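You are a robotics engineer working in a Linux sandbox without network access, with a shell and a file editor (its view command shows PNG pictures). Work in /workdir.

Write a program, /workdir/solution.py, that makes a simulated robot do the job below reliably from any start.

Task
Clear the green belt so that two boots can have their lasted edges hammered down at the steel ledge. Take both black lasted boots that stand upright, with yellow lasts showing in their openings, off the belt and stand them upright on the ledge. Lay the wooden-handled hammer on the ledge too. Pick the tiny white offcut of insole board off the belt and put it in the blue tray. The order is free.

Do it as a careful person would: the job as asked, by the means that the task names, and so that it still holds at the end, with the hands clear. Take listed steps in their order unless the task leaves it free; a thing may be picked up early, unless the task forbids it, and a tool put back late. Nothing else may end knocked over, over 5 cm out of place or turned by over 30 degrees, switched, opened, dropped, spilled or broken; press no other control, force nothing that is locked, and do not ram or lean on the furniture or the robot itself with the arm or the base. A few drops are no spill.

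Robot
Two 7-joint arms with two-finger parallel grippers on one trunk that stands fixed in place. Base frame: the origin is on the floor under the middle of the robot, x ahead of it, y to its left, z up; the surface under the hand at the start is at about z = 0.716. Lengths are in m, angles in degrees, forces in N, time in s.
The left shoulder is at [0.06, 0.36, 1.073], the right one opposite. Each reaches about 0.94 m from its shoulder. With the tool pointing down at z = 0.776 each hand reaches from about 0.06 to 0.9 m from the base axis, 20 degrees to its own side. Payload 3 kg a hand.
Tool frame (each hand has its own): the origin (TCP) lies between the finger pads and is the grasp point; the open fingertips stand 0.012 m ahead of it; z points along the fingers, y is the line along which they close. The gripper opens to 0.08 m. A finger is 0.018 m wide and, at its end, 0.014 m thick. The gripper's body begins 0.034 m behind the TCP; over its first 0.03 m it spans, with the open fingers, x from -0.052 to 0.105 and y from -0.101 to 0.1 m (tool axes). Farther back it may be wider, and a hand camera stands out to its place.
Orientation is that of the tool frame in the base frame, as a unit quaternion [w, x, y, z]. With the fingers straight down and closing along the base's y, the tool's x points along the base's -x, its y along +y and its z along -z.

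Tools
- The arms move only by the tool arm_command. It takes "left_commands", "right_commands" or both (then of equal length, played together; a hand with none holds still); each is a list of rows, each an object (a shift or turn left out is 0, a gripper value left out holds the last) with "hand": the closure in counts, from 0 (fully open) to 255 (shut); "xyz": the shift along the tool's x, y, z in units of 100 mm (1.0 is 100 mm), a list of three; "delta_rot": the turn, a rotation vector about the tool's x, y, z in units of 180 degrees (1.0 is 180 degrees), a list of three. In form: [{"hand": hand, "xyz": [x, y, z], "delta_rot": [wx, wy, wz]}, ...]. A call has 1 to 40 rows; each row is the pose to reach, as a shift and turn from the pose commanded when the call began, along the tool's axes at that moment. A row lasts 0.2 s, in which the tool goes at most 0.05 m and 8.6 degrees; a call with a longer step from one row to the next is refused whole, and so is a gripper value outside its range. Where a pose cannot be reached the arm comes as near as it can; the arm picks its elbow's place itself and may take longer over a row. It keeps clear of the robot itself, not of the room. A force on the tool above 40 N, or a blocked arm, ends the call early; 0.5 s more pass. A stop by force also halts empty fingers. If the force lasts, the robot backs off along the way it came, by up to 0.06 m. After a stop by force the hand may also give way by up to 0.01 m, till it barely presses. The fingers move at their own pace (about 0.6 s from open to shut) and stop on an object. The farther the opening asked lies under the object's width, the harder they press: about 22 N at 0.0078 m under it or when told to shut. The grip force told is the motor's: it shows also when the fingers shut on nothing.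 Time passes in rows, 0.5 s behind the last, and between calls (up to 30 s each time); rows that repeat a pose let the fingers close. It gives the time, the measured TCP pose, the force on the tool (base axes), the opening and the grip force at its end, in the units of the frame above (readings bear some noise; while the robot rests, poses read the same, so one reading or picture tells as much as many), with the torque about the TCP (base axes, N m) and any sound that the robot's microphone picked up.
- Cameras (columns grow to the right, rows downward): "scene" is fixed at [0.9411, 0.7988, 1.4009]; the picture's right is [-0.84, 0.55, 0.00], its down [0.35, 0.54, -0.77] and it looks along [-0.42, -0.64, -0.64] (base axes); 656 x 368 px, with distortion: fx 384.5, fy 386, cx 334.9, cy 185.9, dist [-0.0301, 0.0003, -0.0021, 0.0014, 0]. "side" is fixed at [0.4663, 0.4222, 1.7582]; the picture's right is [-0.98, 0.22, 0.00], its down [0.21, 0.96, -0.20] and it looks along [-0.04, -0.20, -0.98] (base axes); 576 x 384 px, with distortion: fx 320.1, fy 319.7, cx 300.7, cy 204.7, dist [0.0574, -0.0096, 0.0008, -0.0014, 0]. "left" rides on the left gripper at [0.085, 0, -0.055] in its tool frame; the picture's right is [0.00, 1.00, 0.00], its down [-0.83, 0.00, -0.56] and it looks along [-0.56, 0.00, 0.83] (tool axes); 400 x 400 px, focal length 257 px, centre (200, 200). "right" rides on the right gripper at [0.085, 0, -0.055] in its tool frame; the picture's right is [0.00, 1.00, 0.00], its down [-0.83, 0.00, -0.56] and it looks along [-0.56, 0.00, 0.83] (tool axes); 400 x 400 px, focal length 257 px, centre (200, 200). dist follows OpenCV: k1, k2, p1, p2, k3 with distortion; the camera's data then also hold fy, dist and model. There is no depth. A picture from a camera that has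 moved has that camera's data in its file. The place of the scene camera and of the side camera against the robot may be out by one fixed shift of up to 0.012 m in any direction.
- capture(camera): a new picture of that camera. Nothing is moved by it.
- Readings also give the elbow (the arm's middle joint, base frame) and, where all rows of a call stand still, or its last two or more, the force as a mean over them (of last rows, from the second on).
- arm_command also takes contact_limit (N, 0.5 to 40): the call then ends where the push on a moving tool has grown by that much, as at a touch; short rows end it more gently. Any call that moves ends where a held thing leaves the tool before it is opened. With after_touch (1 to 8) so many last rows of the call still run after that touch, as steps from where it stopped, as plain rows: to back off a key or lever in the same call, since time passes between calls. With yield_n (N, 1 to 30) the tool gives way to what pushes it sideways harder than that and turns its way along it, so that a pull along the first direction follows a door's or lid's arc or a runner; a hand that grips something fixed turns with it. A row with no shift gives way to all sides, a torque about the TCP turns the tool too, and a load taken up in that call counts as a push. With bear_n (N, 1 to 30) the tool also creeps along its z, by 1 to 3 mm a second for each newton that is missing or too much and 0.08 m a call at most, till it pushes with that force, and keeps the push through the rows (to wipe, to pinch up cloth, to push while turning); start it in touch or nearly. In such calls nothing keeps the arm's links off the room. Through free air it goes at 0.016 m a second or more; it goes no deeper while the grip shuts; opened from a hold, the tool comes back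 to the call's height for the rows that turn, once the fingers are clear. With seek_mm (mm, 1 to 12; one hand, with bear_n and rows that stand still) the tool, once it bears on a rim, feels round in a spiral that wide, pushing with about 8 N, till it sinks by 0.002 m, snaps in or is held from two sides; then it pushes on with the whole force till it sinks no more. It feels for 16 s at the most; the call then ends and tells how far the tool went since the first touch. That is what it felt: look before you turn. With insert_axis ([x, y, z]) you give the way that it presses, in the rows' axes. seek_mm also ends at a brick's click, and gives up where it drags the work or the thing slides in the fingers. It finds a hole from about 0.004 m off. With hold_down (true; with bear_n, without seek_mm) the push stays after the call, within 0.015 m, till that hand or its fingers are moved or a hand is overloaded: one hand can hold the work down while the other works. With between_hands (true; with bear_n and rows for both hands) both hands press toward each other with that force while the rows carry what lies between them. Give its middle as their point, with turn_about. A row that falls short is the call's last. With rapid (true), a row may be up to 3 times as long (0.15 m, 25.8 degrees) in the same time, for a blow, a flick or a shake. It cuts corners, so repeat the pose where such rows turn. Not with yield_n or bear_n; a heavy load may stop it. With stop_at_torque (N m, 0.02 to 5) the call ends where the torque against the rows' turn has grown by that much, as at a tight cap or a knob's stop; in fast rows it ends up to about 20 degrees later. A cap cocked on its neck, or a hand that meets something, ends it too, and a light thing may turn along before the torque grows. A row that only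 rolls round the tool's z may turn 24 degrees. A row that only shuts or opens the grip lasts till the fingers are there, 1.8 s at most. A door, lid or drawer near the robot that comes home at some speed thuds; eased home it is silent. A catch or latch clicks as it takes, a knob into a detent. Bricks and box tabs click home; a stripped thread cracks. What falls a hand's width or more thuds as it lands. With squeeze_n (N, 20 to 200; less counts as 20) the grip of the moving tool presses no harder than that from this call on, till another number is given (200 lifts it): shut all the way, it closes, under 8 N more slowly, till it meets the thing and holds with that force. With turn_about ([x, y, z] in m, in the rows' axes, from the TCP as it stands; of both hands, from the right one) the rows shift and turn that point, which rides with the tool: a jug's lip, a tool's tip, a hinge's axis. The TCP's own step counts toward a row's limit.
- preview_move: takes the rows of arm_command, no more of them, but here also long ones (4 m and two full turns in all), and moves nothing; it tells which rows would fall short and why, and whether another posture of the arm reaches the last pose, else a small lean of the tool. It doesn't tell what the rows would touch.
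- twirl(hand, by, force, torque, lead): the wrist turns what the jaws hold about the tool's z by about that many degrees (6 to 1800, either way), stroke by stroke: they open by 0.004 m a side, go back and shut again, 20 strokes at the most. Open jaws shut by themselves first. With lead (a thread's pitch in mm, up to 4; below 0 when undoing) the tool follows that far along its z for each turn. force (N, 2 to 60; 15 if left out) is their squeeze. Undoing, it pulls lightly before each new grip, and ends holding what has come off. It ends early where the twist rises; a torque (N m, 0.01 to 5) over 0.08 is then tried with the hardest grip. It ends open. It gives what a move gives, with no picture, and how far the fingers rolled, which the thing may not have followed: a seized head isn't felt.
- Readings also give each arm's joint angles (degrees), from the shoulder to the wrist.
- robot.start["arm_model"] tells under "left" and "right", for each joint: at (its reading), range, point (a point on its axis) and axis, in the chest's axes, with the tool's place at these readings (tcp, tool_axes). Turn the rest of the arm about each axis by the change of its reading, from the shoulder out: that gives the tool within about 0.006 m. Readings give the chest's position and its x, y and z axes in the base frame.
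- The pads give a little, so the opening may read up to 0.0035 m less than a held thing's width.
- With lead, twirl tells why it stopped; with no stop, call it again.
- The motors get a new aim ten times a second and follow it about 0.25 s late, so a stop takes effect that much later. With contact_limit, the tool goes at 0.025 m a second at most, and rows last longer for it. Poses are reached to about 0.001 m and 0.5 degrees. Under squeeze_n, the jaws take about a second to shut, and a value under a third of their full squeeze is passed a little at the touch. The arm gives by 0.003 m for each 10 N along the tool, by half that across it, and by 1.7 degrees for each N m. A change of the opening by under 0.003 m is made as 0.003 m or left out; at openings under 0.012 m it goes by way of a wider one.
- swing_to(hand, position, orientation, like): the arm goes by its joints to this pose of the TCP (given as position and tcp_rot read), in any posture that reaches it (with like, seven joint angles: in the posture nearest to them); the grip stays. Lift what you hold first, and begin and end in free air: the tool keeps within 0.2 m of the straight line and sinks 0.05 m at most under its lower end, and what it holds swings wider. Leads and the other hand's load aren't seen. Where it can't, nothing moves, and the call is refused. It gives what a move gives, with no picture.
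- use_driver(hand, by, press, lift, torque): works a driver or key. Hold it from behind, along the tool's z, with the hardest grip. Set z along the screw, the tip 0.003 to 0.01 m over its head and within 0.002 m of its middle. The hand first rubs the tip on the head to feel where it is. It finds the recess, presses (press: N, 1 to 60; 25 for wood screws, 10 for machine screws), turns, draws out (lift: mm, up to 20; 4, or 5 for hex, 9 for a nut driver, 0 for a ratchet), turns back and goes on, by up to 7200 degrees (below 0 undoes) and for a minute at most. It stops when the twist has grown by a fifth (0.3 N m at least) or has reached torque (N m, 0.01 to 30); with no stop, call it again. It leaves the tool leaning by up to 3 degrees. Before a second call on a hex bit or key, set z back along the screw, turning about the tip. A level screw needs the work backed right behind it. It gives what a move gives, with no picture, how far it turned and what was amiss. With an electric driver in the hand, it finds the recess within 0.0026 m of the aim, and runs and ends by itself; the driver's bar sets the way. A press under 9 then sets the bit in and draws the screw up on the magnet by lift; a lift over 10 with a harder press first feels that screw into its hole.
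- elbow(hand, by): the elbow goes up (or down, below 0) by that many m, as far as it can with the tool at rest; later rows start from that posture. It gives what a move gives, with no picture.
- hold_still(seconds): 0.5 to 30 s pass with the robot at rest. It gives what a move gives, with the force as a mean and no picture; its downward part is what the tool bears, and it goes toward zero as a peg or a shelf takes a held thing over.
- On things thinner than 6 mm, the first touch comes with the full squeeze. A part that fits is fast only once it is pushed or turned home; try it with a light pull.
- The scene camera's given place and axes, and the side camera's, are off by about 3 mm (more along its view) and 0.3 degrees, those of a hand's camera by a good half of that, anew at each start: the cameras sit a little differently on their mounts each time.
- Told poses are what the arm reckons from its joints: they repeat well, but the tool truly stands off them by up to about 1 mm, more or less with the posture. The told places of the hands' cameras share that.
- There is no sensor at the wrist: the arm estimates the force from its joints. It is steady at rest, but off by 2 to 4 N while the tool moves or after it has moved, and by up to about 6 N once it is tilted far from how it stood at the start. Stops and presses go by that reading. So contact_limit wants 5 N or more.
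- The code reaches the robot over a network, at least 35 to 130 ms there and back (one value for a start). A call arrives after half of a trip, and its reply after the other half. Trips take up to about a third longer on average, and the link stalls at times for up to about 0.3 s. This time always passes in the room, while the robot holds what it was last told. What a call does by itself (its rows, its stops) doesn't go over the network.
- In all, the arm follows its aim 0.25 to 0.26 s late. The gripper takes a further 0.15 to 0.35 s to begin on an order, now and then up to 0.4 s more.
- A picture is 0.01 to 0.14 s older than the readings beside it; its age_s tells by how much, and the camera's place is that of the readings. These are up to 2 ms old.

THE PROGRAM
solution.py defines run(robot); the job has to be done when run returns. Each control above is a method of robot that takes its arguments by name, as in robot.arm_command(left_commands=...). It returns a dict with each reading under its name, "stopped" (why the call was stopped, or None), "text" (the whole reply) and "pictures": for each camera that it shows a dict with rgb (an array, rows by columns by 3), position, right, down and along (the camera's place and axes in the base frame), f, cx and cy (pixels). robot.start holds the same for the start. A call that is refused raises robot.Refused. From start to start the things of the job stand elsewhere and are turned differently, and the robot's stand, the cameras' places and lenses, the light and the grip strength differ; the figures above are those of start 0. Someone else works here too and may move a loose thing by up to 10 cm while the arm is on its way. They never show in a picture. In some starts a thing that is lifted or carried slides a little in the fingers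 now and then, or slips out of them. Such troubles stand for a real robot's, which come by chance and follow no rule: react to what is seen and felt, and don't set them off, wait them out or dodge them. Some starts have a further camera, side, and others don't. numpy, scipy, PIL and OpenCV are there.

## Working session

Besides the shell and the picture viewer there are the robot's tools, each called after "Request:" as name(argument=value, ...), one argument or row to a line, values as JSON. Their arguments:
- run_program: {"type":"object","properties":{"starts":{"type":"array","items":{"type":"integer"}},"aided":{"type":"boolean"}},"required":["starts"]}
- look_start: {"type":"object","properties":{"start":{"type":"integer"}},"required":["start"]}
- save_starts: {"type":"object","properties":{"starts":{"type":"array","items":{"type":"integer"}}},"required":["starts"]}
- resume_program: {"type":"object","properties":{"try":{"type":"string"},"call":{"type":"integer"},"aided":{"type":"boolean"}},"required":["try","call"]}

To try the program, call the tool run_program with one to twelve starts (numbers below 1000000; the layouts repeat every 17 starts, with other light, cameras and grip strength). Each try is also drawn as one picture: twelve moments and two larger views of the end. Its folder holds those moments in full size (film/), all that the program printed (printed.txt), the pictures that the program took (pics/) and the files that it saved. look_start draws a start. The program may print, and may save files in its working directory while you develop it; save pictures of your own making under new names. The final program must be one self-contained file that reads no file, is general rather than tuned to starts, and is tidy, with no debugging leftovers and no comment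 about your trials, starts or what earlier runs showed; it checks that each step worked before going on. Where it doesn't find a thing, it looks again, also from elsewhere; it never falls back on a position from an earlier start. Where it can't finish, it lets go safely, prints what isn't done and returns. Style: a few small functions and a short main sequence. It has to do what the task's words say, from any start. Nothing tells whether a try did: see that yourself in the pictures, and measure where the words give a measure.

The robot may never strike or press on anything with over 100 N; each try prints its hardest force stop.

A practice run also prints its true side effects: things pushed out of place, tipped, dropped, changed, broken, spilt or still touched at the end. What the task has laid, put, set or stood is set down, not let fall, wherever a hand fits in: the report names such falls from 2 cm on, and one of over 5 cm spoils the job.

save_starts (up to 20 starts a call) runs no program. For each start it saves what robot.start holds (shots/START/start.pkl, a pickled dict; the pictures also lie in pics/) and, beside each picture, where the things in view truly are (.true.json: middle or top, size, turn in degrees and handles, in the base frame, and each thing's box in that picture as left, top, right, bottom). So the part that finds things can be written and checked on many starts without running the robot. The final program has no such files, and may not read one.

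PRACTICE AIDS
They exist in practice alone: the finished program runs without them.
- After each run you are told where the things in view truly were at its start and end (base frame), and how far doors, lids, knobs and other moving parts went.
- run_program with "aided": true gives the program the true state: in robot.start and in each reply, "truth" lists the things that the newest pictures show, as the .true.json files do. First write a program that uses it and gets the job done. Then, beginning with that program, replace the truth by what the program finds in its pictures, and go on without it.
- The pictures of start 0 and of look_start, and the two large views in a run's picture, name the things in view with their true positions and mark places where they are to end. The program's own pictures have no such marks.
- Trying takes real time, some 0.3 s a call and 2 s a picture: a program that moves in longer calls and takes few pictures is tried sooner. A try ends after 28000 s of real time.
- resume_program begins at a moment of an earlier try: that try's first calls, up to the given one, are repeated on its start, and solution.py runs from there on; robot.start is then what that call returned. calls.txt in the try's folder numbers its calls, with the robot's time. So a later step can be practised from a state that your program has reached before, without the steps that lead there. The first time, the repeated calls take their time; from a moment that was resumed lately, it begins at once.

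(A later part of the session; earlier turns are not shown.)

Request:
run_program(
  starts=[132,133,134,135,136,137,138,139,140],
)

```text
start 132: the program ran to its end; ended at 228 s after 125 calls; force stops 0; side effects: none; picture: runs/037_start132/film.png
truly, at the start (base frame, m): insole offcut middle [0.748, 0.244, 0.717], turned -152.0 degrees; scrap tray middle [0.305, 0.294, 0.738], turned -86.0 degrees; shoe hammer middle [0.646, -0.059, 0.729], turned 134.0 degrees; steel ledge top [0.357, 0.15, 0.72], turned 0.0 degrees; lasted boot middle [0.56, 0.277, 0.779], turned 109.0 degrees; lasted boot middle [0.604, 0.504, 0.779], turned -22.0 degrees; line lamp switch middle [0.067, 0.536, 1.2], turned to 12.0 degrees (shut -12.0, open 12.0); flask cap middle [0.202, 0.522, 0.636], turned 0.0 degrees; lasting pincers middle [0.304, -0.086, 0.728], turned -97.0 degrees; green pincer handle middle [0.28, -0.076, 0.728], turned to 12.9 degrees (shut 0.0, open 32.0)
truly, at the end (base frame, m): insole offcut middle [0.748, 0.244, 0.717], turned -152.0 degrees; scrap tray middle [0.305, 0.294, 0.738], turned -86.0 degrees; shoe hammer middle [0.393, 0.023, 0.733], turned 100.0 degrees; steel ledge top [0.357, 0.15, 0.72], turned 0.0 degrees; lasted boot middle [0.36, 0.65, 0.783], turned 121.0 degrees; lasted boot middle [0.409, 0.421, 0.783], turned 90.0 degrees; outer ball margin of the first open boot middle [0.297, -0.403, 0.799], turned to 72.0 degrees (shut 0.0, open 125.0); half-lasted boot middle [0.38, -0.381, 0.755], turned -89.0 degrees; outer heel margin of the first open boot middle [0.296, -0.33, 0.79], turned to 72.0 degrees (shut 0.0, open 125.0); line lamp switch middle [0.067, 0.536, 1.2], turned to 12.0 degrees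 (shut -12.0, open 12.0)
truly, parts that move: line lamp switch turns from -12 (shut) to 12 (open) degrees: 12 at the start, 12 to 12 on the way, 12 at the end; green pincer handle turns from 0 (shut) to 32 (open) degrees: 12.9 at the start, 12.9 to 12.9 on the way, 12.9 at the end; outer heel margin of the first open boot turns from 0 (shut) to 125 (open) degrees: 72 at the start, 72 to 72 on the way, 72 at the end; outer ball margin of the first open boot turns from 0 (shut) to 125 (open) degrees: 72 at the start, 72 to 72 on the way, 72 at the end
Not done: offcut not in place

start 133: the program ran to its end; ended at 340 s after 184 calls; force stops 0; side effects: none; picture: runs/037_start133/film.png
truly, at the start (base frame, m): insole offcut middle [0.58, 0.0, 0.717], turned -32.0 degrees; scrap tray middle [0.338, 0.229, 0.739], turned -44.0 degrees; shoe hammer middle [0.758, 0.12, 0.729], turned -175.0 degrees; steel ledge top [0.357, 0.2, 0.72], turned 0.0 degrees; lasted boot middle [0.554, 0.331, 0.779], turned -88.0 degrees; lasted boot middle [0.543, 0.607, 0.779], turned 123.0 degrees; lasting pincers middle [0.304, -0.036, 0.728], turned -97.0 degrees; green pincer handle middle [0.28, -0.026, 0.728], turned to 12.9 degrees (shut 0.0, open 32.0); line lamp switch middle [0.067, 0.586, 1.2], turned to 12.0 degrees (shut -12.0, open 12.0); outer heel margin of the first open boot middle [0.296, -0.28, 0.79], turned to 72.0 degrees (shut 0.0, open 125.0)
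truly, at the end (base frame, m): insole offcut middle [0.331, 0.23, 0.727], turned -40.0 degrees; scrap tray middle [0.338, 0.229, 0.739], turned -44.0 degrees; shoe hammer middle [0.393, -0.087, 0.733], turned -100.0 degrees; steel ledge top [0.357, 0.2, 0.72], turned 0.0 degrees; lasted boot middle [0.36, 0.424, 0.783], turned 131.0 degrees; lasted boot middle [0.343, 0.64, 0.783], turned 108.0 degrees; outer ball margin of the first open boot middle [0.297, -0.353, 0.799], turned to 72.0 degrees (shut 0.0, open 125.0); half-lasted boot middle [0.38, -0.331, 0.755], turned -89.0 degrees; outer heel margin of the first open boot middle [0.296, -0.28, 0.79], turned to 72.0 degrees (shut 0.0, open 125.0)
truly, parts that move: green pincer handle turns from 0 (shut) to 32 (open) degrees: 12.9 at the start, 12.9 to 12.9 on the way, 12.9 at the end; line lamp switch turns from -12 (shut) to 12 (open) degrees: 12 at the start, 12 to 12 on the way, 12 at the end; outer heel margin of the first open boot turns from 0 (shut) to 125 (open) degrees: 72 at the start, 72 to 72 on the way, 72 at the end; outer ball margin of the first open boot turns from 0 (shut) to 125 (open) degrees: 72 at the start, 72 to 72 on the way, 72 at the end
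Done.

start 134: the program ran to its end; ended at 410 s after 220 calls; force stops 0; side effects: none; picture: runs/037_start134/film.png
truly, at the start (base frame, m): insole offcut middle [0.704, 0.134, 0.717], turned -6.0 degrees; scrap tray middle [0.374, 0.278, 0.737], turned -172.0 degrees; shoe hammer middle [0.759, -0.021, 0.729], turned -117.0 degrees; steel ledge top [0.407, 0.15, 0.72], turned 0.0 degrees; lasted boot middle [0.62, 0.207, 0.779], turned 179.0 degrees; lasted boot middle [0.639, 0.425, 0.779], turned 160.0 degrees; lasting pincers middle [0.354, -0.086, 0.728], turned -97.0 degrees; green pincer handle middle [0.33, -0.076, 0.728], turned to 12.9 degrees (shut 0.0, open 32.0); outer heel margin of the first open boot middle [0.346, -0.33, 0.79], turned to 72.0 degrees (shut 0.0, open 125.0); half-lasted boot middle [0.43, -0.381, 0.755], turned -89.0 degrees
truly, at the end (base frame, m): insole offcut middle [0.397, 0.269, 0.725], turned 60.0 degrees; scrap tray middle [0.374, 0.278, 0.737], turned -172.0 degrees; shoe hammer middle [0.474, 0.114, 0.733], turned -100.0 degrees; steel ledge top [0.407, 0.15, 0.72], turned 0.0 degrees; lasted boot middle [0.411, 0.464, 0.783], turned 130.0 degrees; lasted boot middle [0.411, 0.655, 0.783], turned 130.0 degrees; outer ball margin of the first open boot middle [0.347, -0.403, 0.799], turned to 72.0 degrees (shut 0.0, open 125.0); outer heel margin of the first open boot middle [0.346, -0.33, 0.79], turned to 72.0 degrees (shut 0.0, open 125.0); half-lasted boot middle [0.43, -0.381, 0.755], turned -89.0 degrees
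truly, parts that move: green pincer handle turns from 0 (shut) to 32 (open) degrees: 12.9 at the start, 12.9 to 12.9 on the way, 12.9 at the end; outer heel margin of the first open boot turns from 0 (shut) to 125 (open) degrees: 72 at the start, 72 to 72 on the way, 72 at the end; outer ball margin of the first open boot turns from 0 (shut) to 125 (open) degrees: 72 at the start, 72 to 72 on the way, 72 at the end; inner heel margin of the first open boot turns from 0 (shut) to 125 (open) degrees: 72 at the start, 72 to 72 on the way, 72 at the end
Done.

start 135: the program ran to its end; ended at 257 s after 137 calls; force stops 0; side effects: none; picture: runs/037_start135/film.png
truly, at the start (base frame, m): insole offcut middle [0.687, -0.074, 0.717], turned 94.0 degrees; scrap tray middle [0.437, 0.273, 0.737], turned 15.0 degrees; shoe hammer middle [0.794, 0.092, 0.729], turned -172.0 degrees; steel ledge top [0.407, 0.15, 0.72], turned 0.0 degrees; lasted boot middle [0.678, 0.258, 0.779], turned 12.0 degrees; lasted boot middle [0.645, 0.557, 0.779], turned 103.0 degrees; lasting pincers middle [0.354, -0.086, 0.728], turned -97.0 degrees; green pincer handle middle [0.33, -0.076, 0.728], turned to 12.9 degrees (shut 0.0, open 32.0); outer heel margin of the first open boot middle [0.346, -0.33, 0.79], turned to 72.0 degrees (shut 0.0, open 125.0); line lamp switch middle [0.117, 0.536, 1.2], turned to 12.0 degrees (shut -12.0, open 12.0); half-lasted boot middle [0.43, -0.381, 0.755], turned -89.0 degrees; outer ball margin of the first open boot middle [0.347, -0.403, 0.799], turned to 72.0 degrees (shut 0.0, open 125.0); inner heel margin of the first open boot middle [0.341, -0.335, 0.73], turned to 72.0 degrees (shut 0.0, open 125.0)
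truly, at the end (base frame, m): insole offcut middle [0.432, 0.278, 0.725], turned 100.0 degrees; scrap tray middle [0.437, 0.273, 0.737], turned 15.0 degrees; shoe hammer middle [0.433, 0.02, 0.733], turned 110.0 degrees; steel ledge top [0.407, 0.15, 0.72], turned 0.0 degrees; lasted boot middle [0.392, 0.481, 0.783], turned 121.0 degrees; lasted boot middle [0.449, 0.658, 0.783], turned 90.0 degrees; outer ball margin of the first open boot middle [0.347, -0.403, 0.799], turned to 72.0 degrees (shut 0.0, open 125.0); outer heel margin of the first open boot middle [0.346, -0.33, 0.79], turned to 72.0 degrees (shut 0.0, open 125.0); half-lasted boot middle [0.43, -0.381, 0.755], turned -89.0 degrees; line lamp switch middle [0.117, 0.536, 1.2], turned to 12.0 degrees (shut -12.0, open 12.0)
truly, parts that move: green pincer handle turns from 0 (shut) to 32 (open) degrees: 12.9 at the start, 12.9 to 12.9 on the way, 12.9 at the end; outer heel margin of the first open boot turns from 0 (shut) to 125 (open) degrees: 72 at the start, 72 to 72 on the way, 72 at the end; line lamp switch turns from -12 (shut) to 12 (open) degrees: 12 at the start, 12 to 12 on the way, 12 at the end; outer ball margin of the first open boot turns from 0 (shut) to 125 (open) degrees: 72 at the start, 72 to 72 on the way, 72 at the end; inner heel margin of the first open boot turns from 0 (shut) to 125 (open) degrees: 72 at the start, 72 to 72 on the way, 72 at the end
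Done.

start 136: the program ran to its end; ended at 423 s after 237 calls; force stops 0; side effects: none; picture: runs/037_start136/film.png
truly, at the start (base frame, m): insole offcut middle [0.769, 0.194, 0.717], turned -152.0 degrees; scrap tray middle [0.415, 0.109, 0.737], turned 90.0 degrees; shoe hammer middle [0.717, -0.022, 0.729], turned 105.0 degrees; steel ledge top [0.407, 0.15, 0.72], turned 0.0 degrees; lasted boot middle [0.613, 0.288, 0.779], turned 162.0 degrees; lasted boot middle [0.578, 0.507, 0.779], turned 101.0 degrees; lasting pincers middle [0.354, -0.086, 0.728], turned -97.0 degrees; green pincer handle middle [0.33, -0.076, 0.728], turned to 12.9 degrees (shut 0.0, open 32.0); outer heel margin of the first open boot middle [0.346, -0.33, 0.79], turned to 72.0 degrees (shut 0.0, open 125.0); half-lasted boot middle [0.43, -0.381, 0.755], turned -89.0 degrees; inner heel margin of the first open boot middle [0.341, -0.335, 0.73], turned to 72.0 degrees (shut 0.0, open 125.0); outer ball margin of the first open boot middle [0.347, -0.403, 0.799], turned to 72.0 degrees (shut 0.0, open 125.0); line lamp switch middle [0.117, 0.536, 1.2], turned to 12.0 degrees (shut -12.0, open 12.0); flask cap middle [0.252, 0.522, 0.636], turned 0.0 degrees
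truly, at the end (base frame, m): insole offcut middle [0.41, 0.108, 0.725], turned -160.0 degrees; scrap tray middle [0.415, 0.109, 0.737], turned 90.0 degrees; shoe hammer middle [0.463, -0.139, 0.733], turned 100.0 degrees; steel ledge top [0.407, 0.15, 0.72], turned 0.0 degrees; lasted boot middle [0.4, 0.465, 0.783], turned 119.0 degrees; lasted boot middle [0.422, 0.662, 0.783], turned 121.0 degrees; outer ball margin of the first open boot middle [0.347, -0.403, 0.799], turned to 72.0 degrees (shut 0.0, open 125.0); outer heel margin of the first open boot middle [0.346, -0.33, 0.79], turned to 72.0 degrees (shut 0.0, open 125.0); half-lasted boot middle [0.43, -0.381, 0.755], turned -89.0 degrees; line lamp switch middle [0.117, 0.536, 1.2], turned to 12.0 degrees (shut -12.0, open 12.0); inner heel margin of the first open boot middle [0.341, -0.335, 0.73], turned to 72.0 degrees (shut 0.0, open 125.0)
truly, parts that move: green pincer handle turns from 0 (shut) to 32 (open) degrees: 12.9 at the start, 12.9 to 12.9 on the way, 12.9 at the end; outer heel margin of the first open boot turns from 0 (shut) to 125 (open) degrees: 72 at the start, 72 to 72 on the way, 72 at the end; inner heel margin of the first open boot turns from 0 (shut) to 125 (open) degrees: 72 at the start, 72 to 72 on the way, 72 at the end; outer ball margin of the first open boot turns from 0 (shut) to 125 (open) degrees: 72 at the start, 72 to 72 on the way, 72 at the end; line lamp switch turns from -12 (shut) to 12 (open) degrees: 12 at the start, 12 to 12 on the way, 12 at the end
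Done.

start 137: the program ran to its end; ended at 257 s after 138 calls; force stops 0; side effects: none; picture: runs/037_start137/film.png
truly, at the start (base frame, m): insole offcut middle [0.603, 0.1, 0.717], turned 96.0 degrees; scrap tray middle [0.319, 0.164, 0.739], turned 42.0 degrees; shoe hammer middle [0.615, -0.004, 0.729], turned 7.0 degrees; steel ledge top [0.357, 0.15, 0.72], turned 0.0 degrees; lasted boot middle [0.606, 0.261, 0.779], turned -90.0 degrees; lasted boot middle [0.663, 0.484, 0.779], turned -23.0 degrees; line lamp switch middle [0.067, 0.536, 1.2], turned to 12.0 degrees (shut -12.0, open 12.0)
truly, at the end (base frame, m): insole offcut middle [0.318, 0.165, 0.727], turned 100.0 degrees; scrap tray middle [0.319, 0.164, 0.739], turned 42.0 degrees; shoe hammer middle [0.398, -0.002, 0.733], turned 100.0 degrees; steel ledge top [0.357, 0.15, 0.72], turned 0.0 degrees; lasted boot middle [0.4, 0.377, 0.783], turned -89.0 degrees; lasted boot middle [0.392, 0.641, 0.783], turned 101.0 degrees; outer ball margin of the first open boot middle [0.297, -0.403, 0.799], turned to 72.0 degrees (shut 0.0, open 125.0); half-lasted boot middle [0.38, -0.381, 0.755], turned -89.0 degrees; outer heel margin of the first open boot middle [0.296, -0.33, 0.79], turned to 72.0 degrees (shut 0.0, open 125.0); line lamp switch middle [0.067, 0.536, 1.2], turned to 12.0 degrees (shut -12.0, open 12.0)
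truly, parts that move: line lamp switch turns from -12 (shut) to 12 (open) degrees: 12 at the start, 12 to 12 on the way, 12 at the end; outer heel margin of the first open boot turns from 0 (shut) to 125 (open) degrees: 72 at the start, 72 to 72 on the way, 72 at the end; outer ball margin of the first open boot turns from 0 (shut) to 125 (open) degrees: 72 at the start, 72 to 72 on the way, 72 at the end; green pincer handle turns from 0 (shut) to 32 (open) degrees: 12.9 at the start, 12.9 to 12.9 on the way, 12.9 at the end
Done.

start 138: the program ran to its end; ended at 259 s after 138 calls; force stops 0; side effects: none; picture: runs/037_start138/film.png
truly, at the start (base frame, m): insole offcut middle [0.757, 0.102, 0.717], turned 122.0 degrees; scrap tray middle [0.344, 0.287, 0.737], turned -119.0 degrees; shoe hammer middle [0.76, -0.016, 0.729], turned -176.0 degrees; steel ledge top [0.357, 0.15, 0.72], turned 0.0 degrees; lasted boot middle [0.545, 0.225, 0.779], turned -99.0 degrees; lasted boot middle [0.639, 0.454, 0.779], turned 23.0 degrees; lasting pincers middle [0.304, -0.086, 0.728], turned -97.0 degrees; green pincer handle middle [0.28, -0.076, 0.728], turned to 12.9 degrees (shut 0.0, open 32.0); outer heel margin of the first open boot middle [0.296, -0.33, 0.79], turned to 72.0 degrees (shut 0.0, open 125.0); half-lasted boot middle [0.38, -0.381, 0.755], turned -89.0 degrees
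truly, at the end (base frame, m): insole offcut middle [0.352, 0.279, 0.725], turned 160.0 degrees; scrap tray middle [0.344, 0.287, 0.737], turned -119.0 degrees; shoe hammer middle [0.386, 0.022, 0.733], turned 110.0 degrees; steel ledge top [0.357, 0.15, 0.72], turned 0.0 degrees; lasted boot middle [0.359, 0.474, 0.783], turned -49.0 degrees; lasted boot middle [0.393, 0.659, 0.783], turned 91.0 degrees; outer ball margin of the first open boot middle [0.297, -0.403, 0.799], turned to 72.0 degrees (shut 0.0, open 125.0); half-lasted boot middle [0.38, -0.381, 0.755], turned -89.0 degrees; outer heel margin of the first open boot middle [0.296, -0.33, 0.79], turned to 72.0 degrees (shut 0.0, open 125.0)
truly, parts that move: green pincer handle turns from 0 (shut) to 32 (open) degrees: 12.9 at the start, 12.9 to 12.9 on the way, 12.9 at the end; outer heel margin of the first open boot turns from 0 (shut) to 125 (open) degrees: 72 at the start, 72 to 72 on the way, 72 at the end; outer ball margin of the first open boot turns from 0 (shut) to 125 (open) degrees: 72 at the start, 72 to 72 on the way, 72 at the end
Done.

start 139: the program ran to its end; ended at 321 s after 163 calls; force stops 0; side effects: none; picture: runs/037_start139/film.png
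truly, at the start (base frame, m): insole offcut middle [0.73, 0.104, 0.717], turned 48.0 degrees; scrap tray middle [0.33, 0.176, 0.739], turned -46.0 degrees; shoe hammer middle [0.631, -0.036, 0.729], turned 28.0 degrees; steel ledge top [0.357, 0.15, 0.72], turned 0.0 degrees; lasted boot middle [0.579, 0.218, 0.779], turned -25.0 degrees; lasted boot middle [0.57, 0.436, 0.779], turned 34.0 degrees
truly, at the end (base frame, m): insole offcut middle [0.349, 0.166, 0.726], turned 40.0 degrees; scrap tray middle [0.33, 0.176, 0.739], turned -46.0 degrees; shoe hammer middle [0.385, -0.06, 0.733], turned -90.0 degrees; steel ledge top [0.357, 0.15, 0.72], turned 0.0 degrees; lasted boot middle [0.4, 0.398, 0.783], turned 91.0 degrees; lasted boot middle [0.391, 0.657, 0.783], turned 92.0 degrees; outer ball margin of the first open boot middle [0.297, -0.403, 0.799], turned to 72.0 degrees (shut 0.0, open 125.0); half-lasted boot middle [0.38, -0.381, 0.755], turned -89.0 degrees; outer heel margin of the first open boot middle [0.296, -0.33, 0.79], turned to 72.0 degrees (shut 0.0, open 125.0)
truly, parts that move: outer heel margin of the first open boot turns from 0 (shut) to 125 (open) degrees: 72 at the start, 72 to 72 on the way, 72 at the end; outer ball margin of the first open boot turns from 0 (shut) to 125 (open) degrees: 72 at the start, 72 to 72 on the way, 72 at the end; green pincer handle turns from 0 (shut) to 32 (open) degrees: 12.9 at the start, 12.9 to 12.9 on the way, 12.9 at the end
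Done.

start 140: the program ran to its end; ended at 273 s after 137 calls; force stops 0; side effects: none; picture: runs/037_start140/film.png
truly, at the start (base frame, m): insole offcut middle [0.767, 0.116, 0.717], turned 63.0 degrees; scrap tray middle [0.38, 0.302, 0.737], turned 55.0 degrees; shoe hammer middle [0.697, -0.013, 0.729], turned -13.0 degrees; steel ledge top [0.407, 0.15, 0.72], turned 0.0 degrees; lasted boot middle [0.623, 0.217, 0.779], turned 28.0 degrees; lasted boot middle [0.738, 0.467, 0.779], turned 30.0 degrees; lasting pincers middle [0.354, -0.086, 0.728], turned -97.0 degrees; green pincer handle middle [0.33, -0.076, 0.728], turned to 12.9 degrees (shut 0.0, open 32.0); line lamp switch middle [0.117, 0.536, 1.2], turned to 12.0 degrees (shut -12.0, open 12.0)
truly, at the end (base frame, m): insole offcut middle [0.376, 0.303, 0.725], turned 40.0 degrees; scrap tray middle [0.38, 0.302, 0.737], turned 55.0 degrees; shoe hammer middle [0.465, 0.149, 0.733], turned -100.0 degrees; steel ledge top [0.407, 0.15, 0.72], turned 0.0 degrees; lasted boot middle [0.408, 0.472, 0.783], turned 132.0 degrees; lasted boot middle [0.44, 0.659, 0.783], turned 91.0 degrees; outer ball margin of the first open boot middle [0.347, -0.403, 0.799], turned to 72.0 degrees (shut 0.0, open 125.0); outer heel margin of the first open boot middle [0.346, -0.33, 0.79], turned to 72.0 degrees (shut 0.0, open 125.0); half-lasted boot middle [0.43, -0.381, 0.755], turned -89.0 degrees; line lamp switch middle [0.117, 0.536, 1.2], turned to 12.0 degrees (shut -12.0, open 12.0)
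truly, parts that move: green pincer handle turns from 0 (shut) to 32 (open) degrees: 12.9 at the start, 12.9 to 12.9 on the way, 12.9 at the end; line lamp switch turns from -12 (shut) to 12 (open) degrees: 12 at the start, 12 to 12 on the way, 12 at the end; outer heel margin of the first open boot turns from 0 (shut) to 125 (open) degrees: 72 at the start, 72 to 72 on the way, 72 at the end; outer ball margin of the first open boot turns from 0 (shut) to 125 (open) degrees: 72 at the start, 72 to 72 on the way, 72 at the end; inner heel margin of the first open boot turns from 0 (shut) to 125 (open) degrees: 72 at the start, 72 to 72 on the way, 72 at the end
Done.
```

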